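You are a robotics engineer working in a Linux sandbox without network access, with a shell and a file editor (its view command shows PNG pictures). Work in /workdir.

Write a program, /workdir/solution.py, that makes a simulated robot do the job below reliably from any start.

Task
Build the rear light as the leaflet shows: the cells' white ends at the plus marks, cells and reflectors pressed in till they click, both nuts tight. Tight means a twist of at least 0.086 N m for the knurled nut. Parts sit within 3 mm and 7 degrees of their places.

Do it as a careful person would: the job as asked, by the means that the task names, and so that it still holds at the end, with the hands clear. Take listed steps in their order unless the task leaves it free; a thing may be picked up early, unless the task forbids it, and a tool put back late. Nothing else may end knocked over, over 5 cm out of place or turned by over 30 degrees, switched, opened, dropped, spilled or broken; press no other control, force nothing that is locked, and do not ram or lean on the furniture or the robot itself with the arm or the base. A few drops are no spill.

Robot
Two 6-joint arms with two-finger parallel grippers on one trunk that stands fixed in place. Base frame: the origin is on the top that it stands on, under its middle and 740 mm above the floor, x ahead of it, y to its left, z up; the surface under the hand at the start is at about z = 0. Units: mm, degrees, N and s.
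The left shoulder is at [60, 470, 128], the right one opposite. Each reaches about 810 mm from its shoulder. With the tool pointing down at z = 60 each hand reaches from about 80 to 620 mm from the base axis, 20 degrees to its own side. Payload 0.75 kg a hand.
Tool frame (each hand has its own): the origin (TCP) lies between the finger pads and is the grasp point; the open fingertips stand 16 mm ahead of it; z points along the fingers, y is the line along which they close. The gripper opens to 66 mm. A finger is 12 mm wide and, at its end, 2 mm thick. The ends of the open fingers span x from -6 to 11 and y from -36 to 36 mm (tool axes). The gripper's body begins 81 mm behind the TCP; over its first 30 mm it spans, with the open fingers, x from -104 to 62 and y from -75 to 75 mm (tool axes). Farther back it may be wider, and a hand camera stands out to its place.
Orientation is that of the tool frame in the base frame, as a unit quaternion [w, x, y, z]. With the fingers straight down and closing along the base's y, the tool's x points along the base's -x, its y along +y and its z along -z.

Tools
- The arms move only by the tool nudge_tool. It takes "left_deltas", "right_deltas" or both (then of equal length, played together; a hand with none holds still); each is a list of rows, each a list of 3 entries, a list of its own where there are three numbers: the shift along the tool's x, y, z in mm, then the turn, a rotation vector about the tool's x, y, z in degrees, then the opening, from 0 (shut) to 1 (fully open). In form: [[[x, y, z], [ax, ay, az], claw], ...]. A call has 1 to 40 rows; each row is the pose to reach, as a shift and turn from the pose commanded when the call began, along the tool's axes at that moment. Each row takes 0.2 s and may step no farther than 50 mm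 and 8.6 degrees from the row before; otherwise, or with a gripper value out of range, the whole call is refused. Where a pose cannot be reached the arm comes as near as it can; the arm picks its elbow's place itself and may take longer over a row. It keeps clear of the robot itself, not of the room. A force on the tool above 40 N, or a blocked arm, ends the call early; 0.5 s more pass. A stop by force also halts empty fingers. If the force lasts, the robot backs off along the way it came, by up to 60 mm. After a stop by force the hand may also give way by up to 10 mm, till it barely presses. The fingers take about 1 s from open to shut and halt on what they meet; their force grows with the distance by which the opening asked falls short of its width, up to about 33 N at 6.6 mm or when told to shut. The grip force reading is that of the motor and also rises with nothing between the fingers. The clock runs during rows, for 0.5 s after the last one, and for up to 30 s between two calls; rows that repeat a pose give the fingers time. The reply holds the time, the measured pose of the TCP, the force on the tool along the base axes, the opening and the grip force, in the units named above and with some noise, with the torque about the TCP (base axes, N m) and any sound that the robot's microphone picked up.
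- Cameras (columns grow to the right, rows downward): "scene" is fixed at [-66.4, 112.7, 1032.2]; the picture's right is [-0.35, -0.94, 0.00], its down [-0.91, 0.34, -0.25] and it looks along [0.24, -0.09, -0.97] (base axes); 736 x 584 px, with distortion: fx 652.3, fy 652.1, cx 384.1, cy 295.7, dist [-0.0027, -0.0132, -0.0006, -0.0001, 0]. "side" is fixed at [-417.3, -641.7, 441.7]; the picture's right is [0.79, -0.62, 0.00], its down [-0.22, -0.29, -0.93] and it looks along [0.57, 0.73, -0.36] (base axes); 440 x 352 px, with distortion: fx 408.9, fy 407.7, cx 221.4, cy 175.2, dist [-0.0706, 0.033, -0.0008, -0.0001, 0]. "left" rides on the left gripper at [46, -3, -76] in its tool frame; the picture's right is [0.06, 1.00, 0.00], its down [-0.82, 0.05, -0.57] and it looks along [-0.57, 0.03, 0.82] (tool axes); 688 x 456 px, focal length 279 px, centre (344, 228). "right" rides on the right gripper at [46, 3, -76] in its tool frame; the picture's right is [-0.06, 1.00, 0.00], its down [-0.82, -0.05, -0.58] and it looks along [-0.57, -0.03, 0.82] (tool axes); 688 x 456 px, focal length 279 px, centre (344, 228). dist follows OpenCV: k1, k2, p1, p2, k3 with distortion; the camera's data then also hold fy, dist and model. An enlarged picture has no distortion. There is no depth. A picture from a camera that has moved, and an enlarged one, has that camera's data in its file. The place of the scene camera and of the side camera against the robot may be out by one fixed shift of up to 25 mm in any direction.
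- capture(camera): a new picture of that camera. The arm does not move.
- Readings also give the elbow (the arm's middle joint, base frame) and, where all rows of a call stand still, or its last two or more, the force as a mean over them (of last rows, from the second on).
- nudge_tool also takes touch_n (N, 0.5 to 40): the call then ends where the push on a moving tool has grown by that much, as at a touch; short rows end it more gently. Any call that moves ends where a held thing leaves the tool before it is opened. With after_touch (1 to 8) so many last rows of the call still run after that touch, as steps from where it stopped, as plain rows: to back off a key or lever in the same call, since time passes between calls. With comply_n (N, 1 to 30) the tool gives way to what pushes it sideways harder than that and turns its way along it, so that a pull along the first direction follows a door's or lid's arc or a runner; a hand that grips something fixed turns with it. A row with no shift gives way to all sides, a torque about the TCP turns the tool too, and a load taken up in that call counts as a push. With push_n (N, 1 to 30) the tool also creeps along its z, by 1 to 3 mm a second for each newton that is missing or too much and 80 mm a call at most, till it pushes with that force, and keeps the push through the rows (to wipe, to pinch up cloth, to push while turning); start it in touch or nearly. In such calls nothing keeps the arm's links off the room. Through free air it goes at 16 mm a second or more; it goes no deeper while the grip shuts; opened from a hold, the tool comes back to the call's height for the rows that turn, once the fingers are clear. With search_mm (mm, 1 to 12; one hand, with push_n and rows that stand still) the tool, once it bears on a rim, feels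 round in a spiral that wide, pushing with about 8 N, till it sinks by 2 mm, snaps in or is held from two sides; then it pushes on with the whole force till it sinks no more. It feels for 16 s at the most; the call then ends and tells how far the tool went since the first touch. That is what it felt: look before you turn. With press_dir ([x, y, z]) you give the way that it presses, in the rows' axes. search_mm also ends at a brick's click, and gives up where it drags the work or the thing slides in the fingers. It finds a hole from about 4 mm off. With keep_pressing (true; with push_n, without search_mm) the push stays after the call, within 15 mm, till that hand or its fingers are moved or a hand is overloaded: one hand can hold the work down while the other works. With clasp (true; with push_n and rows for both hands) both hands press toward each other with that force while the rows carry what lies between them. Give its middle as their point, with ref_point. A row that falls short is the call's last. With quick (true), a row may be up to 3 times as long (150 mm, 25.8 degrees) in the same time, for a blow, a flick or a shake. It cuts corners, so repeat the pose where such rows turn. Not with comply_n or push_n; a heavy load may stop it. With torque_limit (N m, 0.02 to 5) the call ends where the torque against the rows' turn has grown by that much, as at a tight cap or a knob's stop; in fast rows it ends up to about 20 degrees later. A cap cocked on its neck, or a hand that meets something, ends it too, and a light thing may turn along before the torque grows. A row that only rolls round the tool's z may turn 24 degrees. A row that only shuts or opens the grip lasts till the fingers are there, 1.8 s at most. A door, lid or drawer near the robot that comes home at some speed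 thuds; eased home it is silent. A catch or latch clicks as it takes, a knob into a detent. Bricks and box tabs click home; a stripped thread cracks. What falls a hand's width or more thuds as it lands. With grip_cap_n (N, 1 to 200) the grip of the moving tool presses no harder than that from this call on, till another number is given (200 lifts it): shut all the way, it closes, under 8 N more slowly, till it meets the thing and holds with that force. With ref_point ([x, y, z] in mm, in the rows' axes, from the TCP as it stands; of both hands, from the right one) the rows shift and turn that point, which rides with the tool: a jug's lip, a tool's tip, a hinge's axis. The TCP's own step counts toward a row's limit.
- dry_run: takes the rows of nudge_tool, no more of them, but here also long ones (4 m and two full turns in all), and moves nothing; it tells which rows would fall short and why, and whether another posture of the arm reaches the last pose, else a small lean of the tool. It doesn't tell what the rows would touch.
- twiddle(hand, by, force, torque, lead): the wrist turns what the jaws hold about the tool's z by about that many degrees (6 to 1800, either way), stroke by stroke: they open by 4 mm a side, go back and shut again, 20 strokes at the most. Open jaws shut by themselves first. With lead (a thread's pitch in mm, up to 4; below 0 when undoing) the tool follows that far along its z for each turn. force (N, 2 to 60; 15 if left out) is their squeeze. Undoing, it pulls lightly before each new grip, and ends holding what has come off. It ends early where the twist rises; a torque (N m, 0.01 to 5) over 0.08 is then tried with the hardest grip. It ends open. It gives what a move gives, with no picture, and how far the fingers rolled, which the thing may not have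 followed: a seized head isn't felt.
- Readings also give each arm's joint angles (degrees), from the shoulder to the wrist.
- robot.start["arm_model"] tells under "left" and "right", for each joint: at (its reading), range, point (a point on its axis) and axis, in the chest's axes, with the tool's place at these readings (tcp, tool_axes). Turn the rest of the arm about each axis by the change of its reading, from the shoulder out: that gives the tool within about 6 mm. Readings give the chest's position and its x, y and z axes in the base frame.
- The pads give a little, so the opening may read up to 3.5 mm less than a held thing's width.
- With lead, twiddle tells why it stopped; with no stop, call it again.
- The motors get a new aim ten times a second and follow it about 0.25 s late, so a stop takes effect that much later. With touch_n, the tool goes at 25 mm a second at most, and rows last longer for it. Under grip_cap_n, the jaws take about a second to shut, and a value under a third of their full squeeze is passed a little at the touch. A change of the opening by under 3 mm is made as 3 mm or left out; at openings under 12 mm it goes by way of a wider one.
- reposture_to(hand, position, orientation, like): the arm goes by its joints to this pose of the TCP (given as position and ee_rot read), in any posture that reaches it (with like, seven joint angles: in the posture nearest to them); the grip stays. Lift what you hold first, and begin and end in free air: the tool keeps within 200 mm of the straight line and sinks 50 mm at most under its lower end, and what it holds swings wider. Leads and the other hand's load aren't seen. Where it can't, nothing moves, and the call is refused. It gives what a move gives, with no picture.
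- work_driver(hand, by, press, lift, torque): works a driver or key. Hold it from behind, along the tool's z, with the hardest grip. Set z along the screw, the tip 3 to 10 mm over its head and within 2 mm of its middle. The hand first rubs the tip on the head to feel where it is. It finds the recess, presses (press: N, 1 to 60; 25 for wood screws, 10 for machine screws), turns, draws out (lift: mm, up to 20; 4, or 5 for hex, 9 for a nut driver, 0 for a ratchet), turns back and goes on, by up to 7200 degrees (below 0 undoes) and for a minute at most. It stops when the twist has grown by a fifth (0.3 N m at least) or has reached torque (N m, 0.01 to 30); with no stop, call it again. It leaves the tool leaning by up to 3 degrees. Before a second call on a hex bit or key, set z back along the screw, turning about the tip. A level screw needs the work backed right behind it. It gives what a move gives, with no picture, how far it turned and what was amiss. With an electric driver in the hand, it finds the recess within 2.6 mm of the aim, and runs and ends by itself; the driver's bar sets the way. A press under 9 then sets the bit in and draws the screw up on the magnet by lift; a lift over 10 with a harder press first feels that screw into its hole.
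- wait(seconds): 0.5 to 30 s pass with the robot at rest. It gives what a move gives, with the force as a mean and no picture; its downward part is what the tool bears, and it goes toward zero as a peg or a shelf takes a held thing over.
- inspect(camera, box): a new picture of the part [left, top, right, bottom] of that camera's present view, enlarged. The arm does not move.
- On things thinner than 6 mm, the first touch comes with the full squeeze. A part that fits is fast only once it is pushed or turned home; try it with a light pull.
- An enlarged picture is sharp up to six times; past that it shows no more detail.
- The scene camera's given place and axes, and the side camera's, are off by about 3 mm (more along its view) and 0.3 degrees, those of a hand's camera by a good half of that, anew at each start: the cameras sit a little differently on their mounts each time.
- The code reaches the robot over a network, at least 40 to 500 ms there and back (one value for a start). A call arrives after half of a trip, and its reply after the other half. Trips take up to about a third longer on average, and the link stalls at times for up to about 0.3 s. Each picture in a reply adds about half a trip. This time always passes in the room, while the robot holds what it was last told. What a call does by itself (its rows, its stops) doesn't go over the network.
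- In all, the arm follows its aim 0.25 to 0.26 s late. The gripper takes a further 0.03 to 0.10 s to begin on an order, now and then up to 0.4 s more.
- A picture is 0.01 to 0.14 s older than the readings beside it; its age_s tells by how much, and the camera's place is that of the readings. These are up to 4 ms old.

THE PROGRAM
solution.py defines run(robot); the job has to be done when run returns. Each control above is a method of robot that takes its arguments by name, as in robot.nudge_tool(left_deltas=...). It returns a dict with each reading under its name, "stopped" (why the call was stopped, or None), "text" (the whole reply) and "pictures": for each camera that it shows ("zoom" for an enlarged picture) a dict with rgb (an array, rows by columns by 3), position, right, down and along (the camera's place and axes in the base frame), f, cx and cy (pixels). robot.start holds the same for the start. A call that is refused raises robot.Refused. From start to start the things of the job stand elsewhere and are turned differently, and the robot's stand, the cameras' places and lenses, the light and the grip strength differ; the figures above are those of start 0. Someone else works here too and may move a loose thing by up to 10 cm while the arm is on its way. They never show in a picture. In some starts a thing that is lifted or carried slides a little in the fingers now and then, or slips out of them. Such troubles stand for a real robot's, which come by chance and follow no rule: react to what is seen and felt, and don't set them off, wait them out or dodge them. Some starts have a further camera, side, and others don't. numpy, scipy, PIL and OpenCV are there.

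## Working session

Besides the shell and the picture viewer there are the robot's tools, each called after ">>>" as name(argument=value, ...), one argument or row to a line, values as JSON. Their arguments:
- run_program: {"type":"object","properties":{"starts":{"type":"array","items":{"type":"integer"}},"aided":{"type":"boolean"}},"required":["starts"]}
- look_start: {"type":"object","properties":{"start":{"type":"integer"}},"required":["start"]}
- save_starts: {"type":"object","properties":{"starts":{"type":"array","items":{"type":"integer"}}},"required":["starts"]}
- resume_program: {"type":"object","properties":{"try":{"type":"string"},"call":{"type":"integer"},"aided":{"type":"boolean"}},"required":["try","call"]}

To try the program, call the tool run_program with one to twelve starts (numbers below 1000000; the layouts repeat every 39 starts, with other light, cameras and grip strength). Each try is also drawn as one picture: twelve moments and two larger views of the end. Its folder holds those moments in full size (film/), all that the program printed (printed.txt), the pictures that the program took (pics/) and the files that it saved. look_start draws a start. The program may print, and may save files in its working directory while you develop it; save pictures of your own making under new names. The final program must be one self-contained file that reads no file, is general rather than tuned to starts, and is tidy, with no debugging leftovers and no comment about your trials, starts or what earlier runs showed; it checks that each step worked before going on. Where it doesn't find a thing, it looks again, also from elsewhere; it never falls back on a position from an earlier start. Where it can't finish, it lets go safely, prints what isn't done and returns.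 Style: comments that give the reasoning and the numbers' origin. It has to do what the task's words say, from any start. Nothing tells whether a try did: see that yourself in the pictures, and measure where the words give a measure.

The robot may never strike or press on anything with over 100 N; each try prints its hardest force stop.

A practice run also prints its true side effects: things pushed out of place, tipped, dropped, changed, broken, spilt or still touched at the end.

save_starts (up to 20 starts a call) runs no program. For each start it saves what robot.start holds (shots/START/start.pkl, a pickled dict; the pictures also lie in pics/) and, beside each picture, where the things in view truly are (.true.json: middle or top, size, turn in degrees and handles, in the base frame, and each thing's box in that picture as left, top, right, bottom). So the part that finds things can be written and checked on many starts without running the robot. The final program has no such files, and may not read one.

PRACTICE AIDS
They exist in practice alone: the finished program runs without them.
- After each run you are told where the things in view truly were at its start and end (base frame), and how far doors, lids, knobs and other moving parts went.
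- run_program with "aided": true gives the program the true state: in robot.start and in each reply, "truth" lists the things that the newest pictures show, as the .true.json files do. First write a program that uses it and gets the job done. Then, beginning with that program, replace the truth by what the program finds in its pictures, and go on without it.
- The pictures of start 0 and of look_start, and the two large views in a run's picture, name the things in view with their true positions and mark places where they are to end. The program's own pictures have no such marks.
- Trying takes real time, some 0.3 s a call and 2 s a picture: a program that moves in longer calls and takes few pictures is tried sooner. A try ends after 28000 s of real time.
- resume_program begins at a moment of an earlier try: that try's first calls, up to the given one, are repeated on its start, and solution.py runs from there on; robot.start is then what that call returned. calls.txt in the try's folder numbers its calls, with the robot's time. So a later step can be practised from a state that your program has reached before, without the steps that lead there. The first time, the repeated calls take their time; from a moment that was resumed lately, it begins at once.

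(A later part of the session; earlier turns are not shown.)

>>> run_program(
  starts=[55],
  aided=true,
)

```text
start 55: the program ran to its end; ended at 88 s after 81 calls; force stops 0; side effects: none; picture: runs/036_start55/film.png
truly, at the start (base frame, mm): diode board middle [421.0, -77.0, 7.0], turned -156.0 degrees; mirror cup middle [233.0, -42.0, 5.0], turned 125.0 degrees; light cover middle [347.0, -212.0, 11.0], turned 165.0 degrees; battery cell middle [171.0, 202.0, 7.0], turned 13.0 degrees; prism reflector middle [311.0, -297.0, 5.0], turned -95.0 degrees; knurled nut middle [197.0, -181.0, 6.0], turned 104.0 degrees; battery cell middle [407.0, 52.0, 7.0], turned 121.0 degrees; prism reflector middle [328.0, -431.0, 5.0], turned 178.0 degrees; knurled nut middle [75.0, -214.0, 6.0], turned 58.0 degrees; rear light leaflet middle [597.0, -25.0, 133.0], turned -99.0 degrees
truly, at the end (base frame, mm): diode board middle [421.0, -77.0, 7.0], turned -156.0 degrees; mirror cup middle [233.0, -42.0, 5.0], turned 125.0 degrees; light cover middle [347.0, -212.0, 11.0], turned 165.0 degrees; battery cell middle [171.0, 202.0, 7.0], turned 13.0 degrees; prism reflector middle [311.0, -297.0, 5.0], turned -95.0 degrees; knurled nut middle [197.0, -181.0, 6.0], turned 104.0 degrees; battery cell middle [407.0, 52.0, 7.0], turned 121.0 degrees; prism reflector middle [328.0, -431.0, 5.0], turned 178.0 degrees; knurled nut middle [75.0, -214.0, 6.0], turned 58.0 degrees; scrap tray middle [265.0, 850.0, 15.0], turned -90.0 degrees; rusty sprocket middle [400.0, 870.0, 6.0], turned -80.0 degrees; rear light leaflet middle [597.0, -25.0, 133.0], turned -99.0 degrees
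from [308.4  24.9  99.3]
   z [ 99.7 100.6 100.2 100.4 100.  100.2  99.7 100.5 100.4 100.1 100.3 100.4 100.1 100.4  99.8 100.2 100.1  99.9  99.6 100.  100.5]
to [ 330.1 -431.2  100.5]
lifted [ 329.  -431.6  123.2]
from [ 329.6 -300.3  100.1]
   z [100.1 100.6 100.  100.2 100.2 100.1 100.4  99.7  99.7  99.5  99.2  99.6  98.6  99.1  98.9  98.4  98.4  98.   97.3]
to [307.6  23.9  97.3]
lifted [307.3  24.4 121.9]
from [ 200.2 -200.3  100.4]
   z [102.7 102.7 103.1 102.4 103.  102.7 102.2 101.7 101.7 101.3 100.8 101.  100. ]
to [418.7 -59.2 100. ]
lifted [418.2 -59.1 121.7]
from [420.7 -60.8  98.2]
   z [ 99.4  99.2  98.8  99.2  99.9  99.8 100.3 100.8 100.5 100.5 100.7 101. ]
to [199.9 -98.9 101. ]
lifted [199.9 -98.1 129. ]
```

```bash
cd /workdir && cat b.sh && wc -l src/*.py && cat src/a_base.py src/d_arm.py
```

```text
#!/bin/sh
cd /workdir && python3 dev/build.py solution.py src/[a-z]_*.py "$@" && python3 -c "exec(open('solution.py').read())"
   70 src/a_base.py
  337 src/b_vision.py
  210 src/c_shapes.py
  366 src/d_arm.py
  128 src/e_scene.py
  118 src/f_plan.py
  225 src/g_job.py
  366 src/h_job.py
 1820 total
import functools
import itertools
import math
import re

import cv2
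import numpy as np
from scipy.spatial.transform import Rotation

# ----------------------------------------------------------------------------------------
# Geometry. Poses are 4 x 4 matrices; lengths are in mm and angles in degrees throughout.
# ----------------------------------------------------------------------------------------
EX, EY, EZ = np.eye(3)
DEG = math.pi / 180


def turn(vector):
    return cv2.Rodrigues(np.asarray(vector, float) * DEG)[0]


def turn_vector(R):
    return Rotation.from_matrix(R).as_rotvec() / DEG


def pose(position=(0, 0, 0), R=None, yaw=0.0):
    T = np.eye(4)
    T[:3, :3] = turn(EZ * yaw) if R is None else R
    T[:3, 3] = position
    return T


def inverse(T):
    return pose(-T[:3, :3].T @ T[:3, 3], T[:3, :3].T)


def carry(T, points):
    return np.asarray(points, float) @ T[:3, :3].T + T[:3, 3]


def displaced(T, twist):
    """T shifted and turned about its own origin, both along the parent's axes."""
    return pose(T[:3, 3] + twist[:3], turn(twist[3:]) @ T[:3, :3])


def gap(T, start):
    """The twist that takes start to T."""
    return np.r_[T[:3, 3] - start[:3, 3], turn_vector(T[:3, :3] @ start[:3, :3].T)]


def heading(v):
    return math.atan2(v[1], v[0]) / DEG


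def wrap(angle, period=360.0):
    return (angle + period / 2) % period - period / 2


def unit(v):
    v = np.asarray(v, float)
    return v / np.maximum(np.linalg.norm(v, axis=-1, keepdims=True), 1e-9)


def angle_between(a, b):
    return math.acos(np.clip(unit(a) @ unit(b), -1, 1)) / DEG


def norm(v):
    return float(np.linalg.norm(v))



# ----------------------------------------------------------------------------------------
# The arms. The joints run from the shoulder to the wrist's roll; side is 1 (left) or -1.
# ----------------------------------------------------------------------------------------
UPPER_ARM, FOREARM, HAND = np.array([60.0, 0, 300]), 300.0, 199.6       # from start["arm_model"]
JOINT_LOW = np.array([-170, -100, 28, -170, 8, -168])       # a little inside the joints' ranges,
JOINT_HIGH = np.array([170, 68, 170, 170, 122, 168])        # and clear of a straight elbow or wrist
STIFFNESS = np.array([0.75, 4.6, 4.0, 0.18, 0.65, 0.18])    # N m a degree: torque reading against deflection
FULL_OPENING = 66.0
DOWN = np.diag([-1.0, 1, -1])


class Trouble(Exception):
    """A step did not go as it should."""


def shoulder(side):
    return np.array([60.0, 470 * side, 128])


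def chain(q, side):
    """The tool's pose, and its twist per degree of each joint."""
    R, at = np.eye(3), shoulder(side)
    axes, points = [], []
    links = (0 * EZ, UPPER_ARM, FOREARM * EZ, 0 * EZ, 0 * EZ, HAND * EZ)
    for angle, axis, link in zip(q, (-side * EZ, EY, EY, -side * EZ, EY, -side * EZ), links):
        axes.append(R @ axis)
        points.append(at)
        R = R @ turn(axis * angle)
        at = at + R @ link
    return pose(at, R), np.c_[np.cross(axes, at - np.array(points)) * DEG, axes].T


def joints_for(T, side):
    """The joints for a tool pose, elbow up. Out of reach, the elbow comes out straight."""
    wrist = T[:3, 3] - HAND * T[:3, 2] - shoulder(side)
    upper, kink = norm(UPPER_ARM), heading(UPPER_ARM[::-2])
    bend = math.acos(np.clip((wrist @ wrist - upper ** 2 - FOREARM ** 2) / (2 * upper * FOREARM), -1, 1))
    lean = heading((wrist[2], norm(wrist[:2])))
    lean -= heading((upper + FOREARM * math.cos(bend), FOREARM * math.sin(bend)))
    W = (turn(EZ * heading(wrist)) @ turn(EY * (lean + bend / DEG))).T @ T[:3, :3]
    return np.array([-side * heading(wrist), lean - kink, kink + bend / DEG, -side * heading(W[:2, 2]),
                     angle_between(W[:, 2], EZ), -side * heading((-W[2, 0], W[2, 1]))])


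def camera_mount(side):
    """The hand camera in the tool's frame, as the robot's data have it."""
    axes = [[.0599 * side, .9982, 0], [-.8168, .049 * side, -.5748], [-.5737, .0344 * side, .8183]]
    return pose((46.5, -2.75 * side, -76.1), Rotation.from_matrix(np.transpose(axes)).as_matrix())


class Calibration:
    """Where the fingers truly are for given joint readings, learnt from sightings of the holder.

    The unknowns are each joint's zero, the shift and tilt of the arm's foot, and the shift and
    tilt of the fingers on the wrist.
    """
    SPREAD = np.array([1.5, 1, 1, 3, 2.5, 2.5, 12, 12, 3, 0.25, 0.25, 0.4, 0.3, 0.7, 0.15, 0.15])
    FLOOR = np.diag([0.2, 0.2, 0.2, 0.05, 0.05, 0.05]) ** 2        # what this model leaves unexplained

    def __init__(self, side):
        self.side = side
        self.values = np.zeros(len(self.SPREAD))
        self.covariance = np.diag(self.SPREAD ** 2)
        self.sightings = []

    def predict(self, q):
        """The tool's true pose, and its twist per unit of each unknown."""
        v = self.values
        middle = pose((250, 0, 0))           # the foot tilts about the middle of the work
        foot = displaced(middle, np.r_[v[6:11], 0]) @ inverse(middle)
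        T, J = chain(q + v[:6], self.side)
        T = foot @ T @ pose(v[11:14], turn(np.r_[v[14:], 0]))
        moves = [freedom(frame, (1, 1, 1), (1, 1, 0), T[:3, 3]) for frame in (middle, T)]
        return T, np.c_[J, moves[0], moves[1]]

    def joints(self, T, rounds=3):
        q = joints_for(T, self.side) - self.values[:6]
        for _ in range(rounds):
            model = chain(q + self.values[:6], self.side)[0]
            q = joints_for(model @ inverse(self.predict(q)[0]) @ T, self.side) - self.values[:6]
        return np.r_[q[:5], wrap(q[5])]

    def learn(self, q, T, covariance):
        self.sightings.append((q, T, np.linalg.inv(covariance + self.FLOOR)))
        for _ in range(2):
            H, b = np.diag(self.SPREAD ** -2.0), -self.values / self.SPREAD ** 2
            for joints, seen, weight in self.sightings:
                expected, J = self.predict(joints)
                miss = gap(seen, expected)
                weight = weight / max(1.0, miss @ weight @ miss / 40) if seen is not T else weight
                H, b = H + J.T @ weight @ J, b + J.T @ weight @ miss
            self.covariance = np.linalg.inv(H)
            self.values = self.values + self.covariance @ b


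class Arm:
    """Moves one arm's fingers to true poses, in spite of its soft, sticking joints."""

    def __init__(self, robot, name):
        self.robot, self.name = robot, name
        self.side = 1 if name == "left" else -1
        self.calibration = Calibration(self.side)
        self.mount, self.lens, self.offsets = camera_mount(self.side), None, []
        self.load = self.held = None         # what the fingers hold, and its pose in the tool's frame
        self.clicked = False
        self.read(robot.start)
        self.command, self.in_step = self.q.copy(), False
        self.claw = min(self.opening / FULL_OPENING, 1.0)
        self.learnt_lag = np.zeros((2, 6))

    def read(self, reply):
        # The angles come rounded to 0.1 degrees, about 1 mm at the tool; its position is finer.
        q = np.delete(reply[self.name + "_joint angles"], 2)
        T, J = chain(q, self.side)
        miss = np.array(reply[self.name + "_position"]) - T[:3, 3]
        self.q = q + np.linalg.solve(J[:3].T @ J[:3] + 3 * np.eye(6), J[:3].T @ miss)
        self.opening = float(reply[self.name + "_opening"])
        self.force = np.array(reply.get(self.name + "_mean force", reply[self.name + "_ft_force"]))
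        for sound in re.findall(r"\b(snap|click|pop)\b", reply["text"]):
            self.clicked = sound != "pop"    # a pop is a push fit that comes apart again
        self.reply = reply

    @property
    def tool(self):
        return self.calibration.predict(self.q)[0]

    @property
    def camera(self):
        return self.tool @ self.mount

    def effort(self, T):
        """0 for a comfortable pose, more near a straight elbow or the wrist's stop, infinite out of reach."""
        q = self.calibration.joints(T, rounds=1)
        if (q < JOINT_LOW).any() or (q > JOINT_HIGH).any():
            return math.inf
        return max(0, 52 - q[2]) * 0.25 + max(0, abs(q[5]) - 135) * 0.05

    def within_reach(self, T):
        """T, drawn toward the shoulder as far as the elbow needs."""
        toward = np.r_[unit(shoulder(self.side)[:2] - T[:2, 3]), 0, 0, 0, 0]
        for _ in range(30):
            if self.calibration.joints(T, rounds=1)[2] > JOINT_LOW[2]:
                break
            T = displaced(T, toward * 6)
        return T

    def lag(self, q):
        """How far the joints stop from their command when they come rising (row 0) or falling."""
        reach = norm((chain(q, self.side)[0] @ [0, 0, -HAND, 1])[:2] - shoulder(self.side)[:2])
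        return np.array([[-0.15, 0.3, 0.05, -0.2, -0.2, -0.25], [0.15, reach / 260, 0.95, 0.2, 0.2, 0.25]])

    def way_through(self, joints, step, turn_step):
        """Poses on straight lines from the first of these joint angles through the others.
        The tool turns as the joints do."""
        poses = []
        for last, q in zip(joints, joints[1:]):
            a, b = chain(last, self.side)[0], chain(q, self.side)[0]
            turning = np.abs([[-1, 0, 0, 0, 0, 1], [0, 0, 0, 1, 0, 0], [0, 1, 1, 0, 1, 0]] @ (q - last)).sum()
            count = max(1, math.ceil(norm(b[:3, 3] - a[:3, 3]) / step), math.ceil(turning / turn_step))
            for t in np.arange(1, count + 1) / count:
                R = chain(last + t * (q - last), self.side)[0][:3, :3]
                poses.append(pose(a[:3, 3] + t * (b[:3, 3] - a[:3, 3]), R))
        return poses

    def rows(self, start, poses):
        rows, last = [], 0 * EZ
        for T in poses:
            move = inverse(start) @ T
            vector = turn_vector(move[:3, :3])       # past half a turn it has to count on, not flip
            last = min(vector, vector - 360 * unit(vector), key=lambda v: norm(v - last))
            rows.append([move[:3, 3].tolist(), last.tolist(), self.claw])
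        return {self.name + "_deltas": rows}

    def allows(self, *poses):
        """Whether the robot, which keeps clear of itself, would come down to the last of these poses."""
        way = self.way_through([self.command, *map(self.calibration.joints, poses)], 150, 30)[-40:]
        reply = self.robot.dry_run(**self.rows(chain(self.command, self.side)[0], way))
        short = reply.get(self.name + " hand would fall short", "").split("(")[0]
        return str(len(way)) not in re.findall(r"\d+", short)

    def send(self, commands, opening=None, step=25.0, turn_step=7.5, hold=0, **options):
        """Plays the way through these joint commands. The hand gives way to side loads of 30 N, well under
        the robot's stop, and in this mode it also follows the rows most closely."""
        self.claw = self.claw if opening is None else float(np.clip(opening / FULL_OPENING, 0, 1))
        start = chain(self.command, self.side)[0]
        poses = self.way_through([self.command, *commands], step, turn_step)
        poses += poses[-1:] * hold
        self.command = commands[-1]
        while poses:
            part, poses = poses[:40], poses[40:]
            self.read(self.robot.nudge_tool(**self.rows(start, part), comply_n=30, **options))
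            if self.reply["stopped"]:
                self.lose_step()
                raise Trouble(self.reply["stopped"])
            start = part[-1]
        if "short" in self.reply["text"]:
            self.lose_step()
        self.in_step &= norm(self.force) < 25        # beyond that it may have given way

    def set_fingers(self, opening, **options):
        self.send([self.command], opening, **options)

    @property
    def roll(self):
        """The wrist's angle, clockwise from the middle of its range."""
        return -self.side * self.q[5]

    def roll_to(self, angle, pace=23.0, **options):
        """Turns the wrist alone, by pace degrees a row."""
        self.send([np.r_[self.command[:5], -self.side * angle]], turn_step=pace, **options)

    def lose_step(self):
        """The robot has set its command itself; take it to lie amid the joints' play."""
        self.command, self.in_step = self.q - self.lag(self.q).mean(0), False

    def get_in_step(self):
        """Rows count from the last command, so that has to be known. For free air only."""
        T = chain(self.command, self.side)[0]
        self.read(self.robot.reposture_to(
            hand=self.name, position=T[:3, 3].tolist(), like=np.insert(self.command, 2, 0).tolist(),
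            orientation=np.roll(Rotation.from_matrix(T[:3, :3]).as_quat(), 1).tolist()))
        self.in_step = True

    def go(self, *poses, **options):
        """Through these true poses, each joint's command set ahead by what that joint will lag.

        A joint that turns back has its play taken up first. The shoulder's 2 degrees of it would
        let the hand dip by 20 mm.
        """
        commands, last, command = [], self.q, self.command
        for T in self.way_through([self.q, *map(self.calibration.joints, poses)], 70, 20):
            q = last + wrap(joints_for(T, self.side) - last)
            falling, moving = (q < last).astype(int), np.abs(q - last) > 0.035
            lag = (self.lag(q) + self.learnt_lag)[falling, range(6)]
            ready = np.where(moving, last - lag, command)
            commands += [ready] * int(np.abs(ready - command).max() > 0.7)
            command, last = np.where(moving, q - lag, command), np.where(moving, q, last)
            commands.append(command)
        self.send(commands, **options)
        self.learnt_lag[falling, range(6)] += np.clip(self.q - q, -0.5, 0.5) * moving
        self.learnt_lag = np.clip(self.learnt_lag, -0.7, 0.7)

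    def sunk(self, command, depth):
        """The command moved straight down, with everything else about it left as it is."""
        T = chain(command, self.side)[0]
        J = chain(self.q + self.calibration.values[:6], self.side)[1]
        way = chain(self.q, self.side)[1] @ np.linalg.solve(J, [0, 0, -depth, 0, 0, 0])
        return command + wrap(joints_for(displaced(T, np.r_[way[:3], 0, 0, 0]), self.side) - command)

    def braced(self):
        """The command with the shoulder's play taken up. A slack shoulder yields to the first touch,
        and the elbow then shoves the hand sideways."""
        command = self.command.copy()
        command[1] = max(command[1], self.q[1] - self.lag(self.q)[0, 1] - 0.3)
        return command

    def wound(self, force):
        """How far the joints' commands must lead for the fingertips to exert this force.

        A command that merely lies deeper would also shove sideways and tip the hand.
        """
        T, J = chain(self.q + self.calibration.values[:6], self.side)
        return J.T @ np.r_[np.divide(force, DEG), np.cross(TIP_Z * T[:3, 2], force)] / 1000 / STIFFNESS

    def lower(self, T, most):
        """Sinks to T. Where it is held up, it pushes ever harder, till something clicks or the push
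        has grown to most. Gives the height that is left."""
        command, start = self.braced(), self.tool[2, 3]
        push, moving, self.clicked = 0, True, False
        for _ in range(30):
            height = self.tool[2, 3]
            if height - T[2, 3] < 0.6 or self.clicked or norm(self.force) > 34:      # the robot stops at 40 N
                break
            # Up to 7 N, it may be nothing but a sticking joint that holds the hand up.
            if not moving and push >= most + 9 * (self.force[2] < 7):
                break
            depth = np.clip(height - T[2, 3], 1, 6) * moving
            push += 3 * (not moving)
            self.send([self.sunk(command, start - height + depth) + self.wound(-push * EZ)], step=4, hold=1)
            moving = height - self.tool[2, 3] > max(0.5 * depth, 0.8)
        return self.tool[2, 3] - T[2, 3]

    def relax(self, depth=0.0):
        """Takes all strain off the joints, so that the hand neither jumps when the fingers let go
        nor sags, by more than depth, when it is shaken."""
        self.send([self.sunk(self.q - self.lag(self.q).mean(0), depth)], step=5)

    def lift(self, height):
        self.go(raised(self.tool, height), step=6)

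    def miss(self, T, points):
        """How far some points of the tool are from where T has them: sideways, upward, and the angle."""
        now = self.tool
        off = np.atleast_2d(carry(now, points) - carry(T, points))
        return np.linalg.norm(off[:, :2], axis=1).max(), off[:, 2].mean(), norm(gap(now, T)[3:])

    def come_down(self, T, points, tolerance, tries=6):
        """Lowers the tool through free air to T, till the points are within tolerance of their plumb lines.

        The joints stick when they turn back, so each correction goes with a step down. The last step
        corrects nothing: it shows that the tool will go on straight.
        """
        if not self.in_step:
            self.get_in_step()
        for attempt in range(tries):
            allowed = tolerance * (1 + 0.2 * attempt)
            self.go(raised(T, 16), raised(T, 12), step=8)
            for height in (9, 6, 3):
                aside, _, angle = self.miss(T, points)
                if aside < 0.7 * allowed and angle < 0.8:
                    break
                self.go(raised(T, height))
            self.send([self.sunk(self.braced(), self.miss(T, points)[1])], step=5)
            aside, above, angle = self.miss(T, points)
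            if aside < allowed and angle < 1.3 and abs(above) < 2.2:
                return True
        return False

    def look(self, points=None):
        """A picture from the hand's camera, enlarged to show these points (camera's frame) if any."""
        if points is None:
            picture = self.robot.capture(camera=self.name)["pictures"][self.name]
        else:
            pixels, size = self.lens.project(points), self.lens.size
            share = np.clip(((np.ptp(pixels, axis=0) + 50) / size).max(), 0.36, 1)
            corner = np.clip((pixels.min(0) + pixels.max(0) - share * size) / 2, 0, size * (1 - share))
            box = [int(v) for v in (*corner, *(corner + share * size))]
            picture = self.robot.inspect(camera=self.name, box=box)["pictures"]["zoom"]
        view = View(picture, [carry(inverse(self.mount), o) for o in finger_outlines(self.opening)])
        # The camera's place tells how the arm has crept since the last reading, but the two differ
        # by a fixed amount of up to 1 mm as well.
        self.offsets.append(gap(view.pose, chain(self.q, self.side)[0] @ camera_mount(self.side)))
        T = displaced(view.pose, -np.median(self.offsets, axis=0)) @ inverse(camera_mount(self.side))
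        self.q = self.q + wrap(joints_for(T, self.side) - self.q)
        return view

    def find_mount(self):
        """The camera sits a little off its place; the edges of the open fingers tell how."""
        self.lens = View(self.robot.capture(camera=self.name)["pictures"][self.name])
        seen = inverse(camera_mount(self.side))
        free = freedom(np.eye(4), (1.5, 1.5, 2), (0.15, 0.15, 0.15), seen[:3, 3])
        fit = search(fingers_shape(self.opening), seen, [self.lens], free)
        if fit.share > 0.6:
            self.mount = inverse(fit.pose)
        return fit.share > 0.6

    def sight(self, view, shape, T, play=None, others=()):
        """Fits a shape that is expected at T and learns from it where the arm is. play holds the twists
        (camera's frame) by which the thing itself may be off. Gives the fit."""
        tool, J = self.calibration.predict(self.q)
        camera = tool @ self.mount
        seen = inverse(camera) @ T
        effect = -freedom(inverse(camera) @ pose(tool[:3, 3]), (1, 1, 1), (1, 1, 1), seen[:3, 3])
        doubt = np.linalg.cholesky(J @ self.calibration.covariance @ J.T + 4 * Calibration.FLOOR)
        play = np.zeros((6, 1)) if play is None else play
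        fit = search(shape, seen, [view], np.c_[effect @ doubt, play], others)
        if fit.share > 0.45 and fit.count > 30:
            back = np.linalg.inv(effect)
            self.calibration.learn(self.q.copy(), displaced(tool, back @ gap(fit.pose, seen)),
                                   back @ (fit.covariance + play @ play.T) @ back.T)
        return fit


def raised(T, height):
    return displaced(T, [0, 0, height, 0, 0, 0])
```

```bash
cd /workdir && cat src/e_scene.py src/f_plan.py src/g_job.py
```

```text
# ----------------------------------------------------------------------------------------
# Finding the things on the table.
# ----------------------------------------------------------------------------------------
class Kind:
    """A sort of thing. It looks the same after a turn by period (0: after any turn)."""

    def __init__(self, name, shape, period, count=1, rest=0.0, near=None):
        self.name, self.shape, self.period, self.count, self.rest = name, shape, period, count, rest
        self.near = near or shape                                # its shape in enlarged pictures from a hand
        self.size = np.linalg.norm(shape.points[:, :2], axis=1).max()
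        self.top = max(centre[2] + half[2] for centre, half in shape.boxes)
        self.pitch = float(np.clip(self.size / 16, 1, 4))        # mm a pixel, for sliding it over the table
        steps = max(1, round(period * DEG * self.size / (2.5 * self.pitch)))
        self.yaws = np.arange(steps) * period / steps


HOLDER = Kind("holder", holder_shape(), 360)
TRAY = Kind("tray", tray_shape(), 180)
LEAFLET = Kind("leaflet", leaflet_shape(), 360)
BOARD = Kind("diode board", board_shape(), 360)
CUP = Kind("mirror cup", cup_shape(), 0, near=cup_shape(True))
CELL = Kind("cell", cell_shape(), 360, 2, rest=7.0)
COVER = Kind("cover", cover_shape(), 180)
NUT = Kind("knurled nut", nut_shape(), 0, 2, near=nut_shape(True))
REFLECTOR = Kind("reflector", reflector_shape(), 180, 2, near=reflector_shape(True))
ROBOT = Kind("robot", robot_shape(), 0)
LEAFLET.yaws = np.arange(-40, 41, 2)                             # it faces the robot
TABLE = np.array([[-70, -550], [630, 490]])                      # what the hands reach of the top


def stitched(whole, tiles):
    """One sharp view out of enlarged parts of a picture, each brought to the whole's brightness."""
    f = float(np.median([tile.f for tile in tiles]))
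    corners = np.array([(np.array([[0, 0], tile.size]) - tile.centre) * f / tile.f for tile in tiles])
    centre = -corners[:, 0].min(0)
    size = tuple(np.ceil(corners[:, 1].max(0) + centre).astype(int))
    rgb, clear = np.zeros((*size[::-1], 3), np.uint8), np.zeros(size[::-1], np.uint8)
    for tile in tiles:
        grid = np.stack(np.meshgrid(*(np.arange(4, n, 8.0) for n in tile.size)), -1)
        rays = np.dstack([(grid - tile.centre) / tile.f, np.ones(grid.shape[:2])]) * 100
        gain = whole.colours(whole.project(rays)).mean((0, 1)) / tile.colours(grid).mean((0, 1))
        warp = np.c_[np.eye(2) * f / tile.f, centre - tile.centre * f / tile.f]
        inside = cv2.warpAffine(np.pad(tile.clear[2:-2, 2:-2], 2), warp, size) > 0
        rgb[inside] = np.clip(cv2.warpAffine(tile.rgb, warp, size, flags=cv2.INTER_CUBIC)[inside] * gain, 0, 255)
        clear[inside] = 1
    right, down, along, position = whole.pose[:3].T
    view = View(dict(rgb=rgb, f=f, cx=centre[0], cy=centre[1], right=right, down=down, along=along, position=position))
    view.clear = clear
    return view


def scene_view(robot):
    """The table in the scene camera, enlarged piece by piece to about 0.6 mm a pixel."""
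    whole = View(robot.capture(camera="scene")["pictures"]["scene"])
    x, y = np.meshgrid(*(np.arange(low, high + 1, 20) for low, high in TABLE.T))
    points = carry(inverse(whole.pose), np.c_[x.ravel(), y.ravel(), np.zeros(x.size)])
    pixels = whole.project(points)
    pixels = pixels[whole.shows(pixels, 0)]
    size = np.round(whole.size / np.clip(np.median(points[:, 2]) / whole.f / 0.6, 2, 5))
    low, high = pixels.min(0), pixels.max(0)
    count = np.ceil((high - low - 8) / (size - 8)).astype(int)
    tiles = []
    for left in np.linspace(low[0], high[0] - size[0], count[0]):
        for top in np.linspace(low[1], high[1] - size[1], count[1]):
            corner = np.floor([left, top])
            if ((pixels > corner + 4) & (pixels < corner + size - 4)).all(1).sum() > 8:
                box = [int(v) for v in (*corner, *(corner + size))]
                tiles.append(View(robot.inspect(camera="scene", box=box)["pictures"]["zoom"]))
    return stitched(whole, tiles)


def resting_freedom(kind, T, shift, yaw, height, tilt):
    """The twists of a thing that lies at T (camera's frame). A cell may lean on the tray."""
    if kind is CELL:
        return freedom(T, (shift, shift, height + 2), (0, tilt + 6, yaw), T[:3, 3])
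    return freedom(T, (shift, shift, height), (tilt, tilt, yaw if kind.period else 0), T[:3, 3])


class Thing:
    def __init__(self, kind, T, quality=1.0):
        self.kind, self.pose, self.quality = kind, T, quality

    def distance(self, points):
        return self.kind.shape.distance(carry(inverse(self.pose), points))

    def covers(self, point, eye):
        """Whether the point lies in this thing, or behind it as seen from eye."""
        point, eye = carry(inverse(self.pose), [point, eye])
        shape = self.kind.shape
        return shape.distance(point[None])[0] < 1 or shape.hides(point[None], eye, 0)[0]


def occluders(things, camera):
    return [(thing.kind.shape, inverse(camera) @ thing.pose) for thing in things]


def find(kind, view, camera, known=(), area=TABLE, level=0.0, height=1.0, tries=5):
    """Things of this kind that lie in an area, at a level give or take height, and apart from the known
    ones. The best come first."""
    half = max(0.09 * camera[2, 3], 40)      # the slant of the view changes little over such a square
    counts = np.ceil((area[1] - area[0]) / (2 * half)).astype(int)
    likely, tilt = [], 5 if level else 0.4   # off the table a thing may lie askew
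    for cell in np.ndindex(*counts):
        middle = area[0] + (np.array(cell) + 0.5) * (area[1] - area[0]) / counts
        likely += likely_poses(kind.shape, level + kind.rest, kind.yaws, kind.pitch, view, camera, middle, half)
    found = []
    for score, T in sorted(likely, key=lambda pair: -pair[0]):
        middle = np.r_[T[:2, 3], level + 10]
        if any(norm(T[:2, 3] - other.pose[:2, 3]) < 0.5 * kind.size for other in found) or any(
                thing.covers(middle, camera[:3, 3]) for thing in known if thing.kind is not TRAY):
            continue
        fits = []
        for yaw in (0, 180) if kind in (HOLDER, BOARD) else (0,):        # these two look much alike both ways
            seen = inverse(camera) @ T @ pose(yaw=yaw)
            fits.append(search(kind.shape, seen, [view], resting_freedom(kind, seen, 1.5 * kind.pitch, 4, height, tilt)))
        fit = max(fits, key=lambda fit: fit.count)
        shown = kind.shape.seen_from(inverse(fit.pose)[:3, 3])[4]
        share = min(fit.share, 1.3 * fit.count / max(shown.sum(), len(shown) / 3))
        found.append(Thing(kind, camera @ fit.pose, (share + score) / 2 * (fit.strain < 7)))
        if len(found) == tries:
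            break
    apart = []
    for thing in sorted(found, key=lambda thing: -thing.quality):
        if all(other.distance(thing.pose[None, :3, 3])[0] > 4 for other in apart):
            apart.append(thing)
    return apart


# ----------------------------------------------------------------------------------------
# Planning: how to take a part so that it can be put in, clear of everything else.
# ----------------------------------------------------------------------------------------
class Grip:
    """How a sort of part is handled.

    across, width: the axis that the fingers close along (None: any) and the part's width there.
    tips, squeeze: the fingertips' height in the part's frame, and their force.
    slides, lifts: other places for the fingers, to the side and upward.
    entry: the height over its seat at which the part meets pegs, studs or rims.
    stop: the most that it stays over its seat once it has passed them and is set down lightly.
    """

    def __init__(self, across, width, tips, squeeze, slides, lifts, entry, stop):
        self.across, self.width, self.tips, self.squeeze = across, width, tips, squeeze
        self.slides, self.lifts, self.entry, self.stop = slides, lifts, entry, stop


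# The tips stay 1.5 mm off the table and 2 mm over the frames on the cover.
GRIPS = {
    BOARD: Grip(EY, 34, 1.5, 20, (0, 6, -6, 12, -12), (0, 2.5), PEG_Z - FLOOR_Z, 3),
    CUP: Grip(None, 24, 1.8, 12, (0,), (0, 3, 5.5), 5.5, 2.5),
    CELL: Grip(EY, 14, -4, 33, (0, 4, -4, 8, -8), (0, 2), 10.5, 6.5),
    COVER: Grip(EX, 58, 3, 33, (0, 8, -8, 16, -16), (0, 5, 10.5), STUD_Z - WALL_Z - COVER_TOP + 3, 3),
    NUT: Grip(None, 18, 3, 15, (0,), (0, 3), STUD_Z - WALL_Z - COVER_TOP, 7),
    REFLECTOR: Grip(EX, 44, 4.2, 33, (0, 4, -4), (0, 1.5), FRAME_TOP - COVER_TOP, 3.5),
}
LEANS = (0, 8, -8, 16, -16, 24, -24, 32, -32)            # of the hand, about the line that the fingers close along
BODY = body_points()
PADS = np.array([2, 0, TIP_Z - 4])           # where the fingers bear on a part


def clearance(T, openings, things):
    """The least room round the fingers at these openings; the gripper's body needs 8 mm more."""
    fingers, body = carry(T, np.vstack([finger_points(o) for o in openings])), carry(T, BODY)
    room = min(10.0, body[:, 2].min() - 8)   # over the table
    for thing in things:
        away = thing.distance(T[None, :3, 3])[0]
        if away < 130:
            room = min(room, thing.distance(fingers).min())
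        if away < 200:
            room = min(room, thing.distance(body).min() - 8)
    return room


def tightness(room):
    return math.inf if room < 0.4 else 3.0 * max(0, 3 - room) ** 2


def grasps(part):
    """(cost, tool pose) for the ways to close the fingers on the part, the plainest first."""
    grip, found = GRIPS[part.kind], []
    turns = np.arange(0, 360, 15) if grip.across is None else heading(grip.across) + np.array([-90, 90])
    for yaw, lean, slide, lift in itertools.product(turns, LEANS, grip.slides, grip.lifts):
        R = turn(EZ * yaw) @ DOWN @ turn(EY * lean)
        corners = np.array([[-1.2, 0, TIP_Z], [8.5, 0, TIP_Z]]) @ R.T
        place = np.r_[(turn(EZ * yaw) @ EX * slide - R @ PADS)[:2], grip.tips + lift - corners[:, 2].min()]
        for roll in (0, 12, -12) if part.kind is CELL else (0,):
            T = part.pose @ pose(R=turn(EX * roll)) @ pose(place, R)
            cost = 0.15 * abs(lean) + 0.1 * angle_between(T[:3, 2], -EZ) + 0.3 * abs(slide) + 0.6 * lift
            found.append((cost, T))
    return sorted(found, key=lambda pair: pair[0])


def alike(kind):
    """Turns that leave the part looking the same."""
    if kind is CELL:
        return [pose(R=turn(EX * roll)) for roll in range(-20, 21, 4)]
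    return [pose(yaw=yaw) for yaw in np.arange(0, 360, kind.period or 15)]


def best_placing(arm, kind, held, seat, things):
    """(cost, tool pose) to bring a part, at held in the tool's frame, to its seat."""
    best, width = (math.inf, None), GRIPS[kind].width
    options = []
    for twin in alike(kind):
        T = seat @ twin @ inverse(held)
        turning = abs(wrap(heading(T[:3, 1]) - heading(arm.tool[:3, 1])))
        options.append((arm.effort(T) + 0.15 * angle_between(T[:3, 2], -EZ) + 0.002 * turning, T))
    for cost, T in sorted(options, key=lambda pair: pair[0]):
        if cost < best[0] and arm.effort(raised(T, max(25, STUD_Z + 12 - seat[2, 3]))) < math.inf:
            cost += tightness(clearance(raised(T, 1), [width + 4], things))
            best = min(best, (cost, T), key=lambda pair: pair[0])
    return best


class Plan:
    def __init__(self, cost=math.inf, arm=None, grasp=None, opening=None):
        self.cost, self.arm, self.grasp, self.opening = cost, arm, grasp, opening


def best_grasp(arms, part, things, seat=None, allowed=lambda arm, T: True):
    """The cheapest way to take the part, and to put it on its seat too if one is given."""
    best, width, placings = Plan(), GRIPS[part.kind].width, {}
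    for base, T in grasps(part):
        if base >= best.cost:
            break
        for arm in arms:
            cost = base + arm.effort(T)
            if cost >= best.cost or arm.effort(raised(T, 35)) == math.inf:
                continue
            if carry(T, finger_points(width + 10))[:, 2].min() < 0.8:
                continue
            # 5 mm of air on each side of the part where there is room for it, else 2.5.
            extra, opening = min((tightness(clearance(T, [width, o], things)) + 0.4 * (width + 10 - o), o)
                                 for o in (min(width + 10, FULL_OPENING), width + 5))
            cost += extra
            if seat is not None and cost < best.cost:
                held = inverse(T) @ part.pose
                key = arm.name, tuple(np.round(held[:3, 2:] if part.kind.period == 0 else held[:3], 2).ravel())
                if key not in placings:
                    placings[key] = best_placing(arm, part.kind, held, seat, things)[0]
                cost += placings[key]
            if cost < best.cost and allowed(arm, T):
                best = Plan(cost, arm, T, opening)
    return best


# ----------------------------------------------------------------------------------------
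# The workplace. The world's frame is the scene camera's, set down so that the holder stands at z = 0.
# ----------------------------------------------------------------------------------------
PARTS = (COVER, BOARD, REFLECTOR, CELL, NUT, CUP)        # the large ones first: they hide look-alikes
FOUND = 0.6                                              # the least quality of a true match


def hand_pose(x, y, z, yaw=0.0):
    return pose((x, y, z), turn(EZ * yaw) @ DOWN)


def at_height(T, z):
    return raised(T, z - T[2, 3])


def settled(kind, T):
    """A measured pose without the tilt and height that a thing on the table cannot have."""
    if kind is CELL:
        across = unit(np.cross(EZ, T[:3, 0]))
        T = pose(T[:3, 3], np.c_[T[:3, 0], across, np.cross(T[:3, 0], across)])
    if T[2, 3] > kind.rest + (1.5 if kind is CELL else 4):
        return T
    return pose((*T[:2, 3], kind.rest), yaw=heading(T[:3, 0]))


class Workplace:
    """Knows what stands where, and moves the hands among it."""

    def __init__(self, robot):
        self.robot = robot
        self.arms = [Arm(robot, "left"), Arm(robot, "right")]
        self.busy = None                     # the arm that is over the table
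        self.holder = self.scene_camera = None
        self.fixed, self.fitted, self.loose = [Thing(ROBOT, pose())], [], []
        self.surveyed, self.missed = False, []

    @property
    def things(self):
        return self.fixed + self.fitted + self.loose

    def apart_from(self, part):
        return [thing for thing in self.things if thing is not part]

    def on_holder(self, part):
        return (np.abs(carry(inverse(self.holder.pose), part.pose[:3, 3])[:2]) < PLATE).all()

    # ---- Moving about -------------------------------------------------------------------

    def in_lane(self, T):
        """T, moved along x to where the hand can turn clear of mast, arm's foot and leaflet."""
        T = T.copy()
        T[0, 3] = max(T[0, 3], 170 + 0.6 * np.clip(abs(T[1, 3]) - 300, 0, 150))
        for thing in self.fixed:
            while thing.kind is LEAFLET and thing.distance(T[None, :3, 3] + 81 * EZ)[0] < 135:
                T[0, 3] -= 5
        return T

    def allowed(self, arm, T):
        """Near itself the robot has the last word. It is asked with 6 mm to spare toward the mast."""
        if self.fixed[0].distance(T[None, :3, 3])[0] > 140:
            return True
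        nearer = displaced(T, np.r_[-6 * unit(T[:2, 3]), 0, 0, 0, 0])
        return arm.allows(self.in_lane(at_height(T, 200)), raised(T, 60), nearer)

    def travel(self, arm, T, opening=None):
        """Up as far as the things under the way need, across, and down to T."""
        if not arm.in_step:
            arm.get_in_step()
        way = [arm.tool, T]
        if norm(gap(*way)[:2]) > 40 or norm(gap(*way)[3:]) > 20:
            way[1:1] = [self.in_lane(P) for P in way]
        line = np.vstack([np.linspace(a[:3, 3], b[:3, 3], 40) for a, b in zip(way, way[1:])]) * [1, 1, 0]
        width, under = 60, TIP_Z
        if arm.load:
            points = carry(arm.held, arm.load.kind.shape.points[:, :3])
            width = max(width, arm.load.kind.size + 20)
            under = max(under, *(-(points @ P[2, :3]).min() for P in way))
        top = max([thing.kind.top + thing.pose[2, 3] for thing in self.things
                   if thing.kind not in (ROBOT, LEAFLET) and thing.distance(line).min() < width], default=0)
        cruise = max(top, 22) + under + 20   # 22 mm is the tallest part, wherever it may have got to
        if way[0][2, 3] < cruise - 5:
            arm.go(arm.within_reach(at_height(way[0], cruise)), step=15)
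        level = [arm.within_reach(at_height(P, max(cruise, min(way[0][2, 3], T[2, 3])))) for P in way[1:]]
        arm.go(*level, opening=opening)
        if abs(level[-1][2, 3] - T[2, 3]) > 1:
            arm.go(T, step=15)

    def park(self, arm):
        """To the arm's own side, out of the other's way and of the scene camera's view."""
        if not arm.in_step:
            arm.get_in_step()
        arm.go(arm.within_reach(at_height(arm.tool, max(arm.tool[2, 3], 130))))
        arm.go(arm.within_reach(self.in_lane(arm.tool)), hand_pose(300, 420 * arm.side, 250),
               hand_pose(306, 642 * arm.side, 250), opening=FULL_OPENING)

    def use(self, arm):
        """Only one arm at a time is over the table."""
        if self.busy not in (None, arm):
            self.park(self.busy)
        self.busy = arm
        if arm and len(arm.calibration.sightings) < 3:
            self.calibrate(arm)

    def upright_over(self, point):
        """The better arm to stand straight over a point, and its tool's pose there with the wrist unturned."""
        poses = {arm: hand_pose(*point, heading(point - shoulder(arm.side))) for arm in self.arms}
        arm = min(self.arms, key=lambda arm: arm.effort(poses[arm]) + arm.effort(raised(poses[arm], 30))
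                  + 4 * (arm is not self.busy))
        self.use(arm)
        return arm, poses[arm]

    # ---- Looking ------------------------------------------------------------------------

    def survey(self):
        """Finds the holder, the leaflet, the tray and the loose parts in the scene camera."""
        self.use(None)
        view = scene_view(self.robot)
        if self.holder is None:
            found = find(HOLDER, view, view.pose, area=np.array([[60, -200], [440, 200]]), height=15, tries=2)
            if not found or found[0].quality < FOUND:
                raise Trouble("the holder is not to be seen")
            T = found[0].pose
            self.holder = Thing(HOLDER, pose((*T[:2, 3], 0), yaw=heading(T[:3, 0])))
            self.scene_camera = raised(view.pose, -T[2, 3])
        # What lies askew on the holder is known from a hand's camera; this one would not make it out.
        self.fixed[1:], self.loose = [self.holder], list(filter(self.on_holder, self.loose))
        for kind in (LEAFLET, *PARTS, TRAY):
            wanted = kind.count - sum(thing.kind is kind for thing in self.things)
            if wanted:
                self.note(find(kind, view, self.scene_camera, self.things), wanted)
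        self.surveyed = True

    def note(self, found, wanted=1):
        """Takes the best matches for things, and tells whether there were any."""
        # What a hand has twice failed to see from near is only a look-alike.
        found = [thing for thing in found if thing.quality > FOUND and
                 sum(norm(gap(thing.pose, T)[:2]) < 8 for T in self.missed) < 2]
        for thing in found[:wanted]:
            thing.pose = settled(thing.kind, thing.pose)
            (self.loose if thing.kind in PARTS else self.fixed).append(thing)
        return bool(found)

    def sweep(self, kind):
        """Looks for a part with the hands' cameras: round the mast, which hides it from the scene camera,
        over the rest of the table, and on the holder, where it may have fallen."""
        for (x, yaw), y in itertools.product(((190, 180), (240, 0), (400, 0)), (40, 220, 400, -40, -220, -400)):
            arm = self.arms[y < 0]
            self.use(arm)
            self.travel(arm, arm.within_reach(self.in_lane(hand_pose(x, y, 170, yaw))), FULL_OPENING)
            middle = carry(arm.camera, [0, -60, 250])[:2]
            if self.note(find(kind, arm.look(), arm.camera, self.things, np.array([middle - 120, middle + 120]))):
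                return
        middle, levels = self.holder.pose[:2, 3], (PLATE_Z, FLOOR_Z + 3, WALL_Z + 3, WALL_Z + COVER_TOP)
        for yaw in (0, 180):
            arm, T = self.upright_over(np.r_[middle, 150])
            self.travel(arm, arm.within_reach(T @ pose(yaw=yaw - 90)), FULL_OPENING)
            self.sight_holder(arm)
            view, known = arm.look(), [thing for thing in self.fitted if thing.kind is kind]
            found = [thing for level in levels for thing in
                     find(kind, view, arm.camera, known, np.array([middle - 115, middle + 115]), level, 3)]
            if self.note(sorted(filter(self.on_holder, found), key=lambda thing: -thing.quality)):
                return
        raise Trouble(f"no {kind.name} is to be seen")

    def in_the_way(self, arm, part):
        """What may hide a part from the hand's camera."""
        load = [(arm.load.kind.shape, inverse(arm.mount) @ arm.held)] if arm.load else []
        return occluders(self.apart_from(part), arm.camera) + load

    def sight_holder(self, arm):
        return arm.sight(arm.look(), HOLDER.shape, self.holder.pose, others=self.in_the_way(arm, self.holder))

    def calibrate(self, arm):
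        """Looks at the holder with the wrist turned four ways: that tells the joints' errors apart."""
        x, y = self.holder.pose[:2, 3]
        for z, yaw, side in ((170, 0, 20), (115, 70, 0), (110, -90, 30), (120, -180, 0), (105, 0, -25)):
            self.travel(arm, arm.within_reach(hand_pose(x, y + side * arm.side, z, yaw * arm.side)), FULL_OPENING)
            if not arm.calibration.sightings:
                arm.find_mount()
            self.sight_holder(arm)
        if len(arm.calibration.sightings) < 3:
            raise Trouble(f"the {arm.name} hand's camera does not make out the holder")

    def measure(self, arm, part):
        """A wide and a close look at a loose part under the hand."""
        kind = part.kind
        for close in (False, True):
            seen = inverse(arm.camera) @ part.pose
            view = arm.look(carry(seen, kind.shape.points[:, :3]) if close else None)
            play = resting_freedom(kind, seen, 3, 3, *((2, 3) if self.on_holder(part) else (0.7, 0.5)))
            fit = arm.sight(view, kind.near if close else kind.shape, part.pose, play, self.in_the_way(arm, part))
            if fit.share < 0.5 or fit.count < 25:
                self.missed.append(part.pose)
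                self.loose.remove(part)
                self.surveyed = False
                raise Trouble(f"the {kind.name} is not where it was seen")
            part.pose = settled(kind, arm.camera @ fit.pose)

    def check_hand(self, arm):
        """Measures where the part sits in the fingers; it may have slid or swung between them."""
        kind = arm.load.kind
        seen = inverse(arm.mount) @ arm.held
        view = arm.look(carry(seen, kind.shape.points[:, :3]))
        pads = inverse(arm.mount) @ pose(PADS)
        for doubt in (1, 3):
            fit = search(kind.near, seen, [view], doubt * freedom(pads, (1.5, 0.4, 1.5), (1, 4, 1), seen[:3, 3]))
            if fit.share > 0.5 and fit.count > 20:
                arm.held = arm.mount @ fit.pose
                return
        raise Trouble(f"the {kind.name} is not to be made out between the fingers")

    def check_place(self, arm, part):
        """Measures a part on the holder, from over it. False if it is not there."""
        kind = part.kind
        seen = inverse(arm.camera) @ part.pose
        view = arm.look(carry(seen, kind.shape.points[:, :3]))
        free = freedom(seen, (1, 1, 1.2), (1.5 * (kind is not CELL), 1.5, 2 * (kind.period > 0)), seen[:3, 3])
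        for doubt in (1, 4):
            fit = search(kind.near, seen, [view], doubt * free, self.in_the_way(arm, part))
            if fit.share > 0.6 and fit.count > 25:
                part.pose = arm.camera @ fit.pose
                return True
        return False
```

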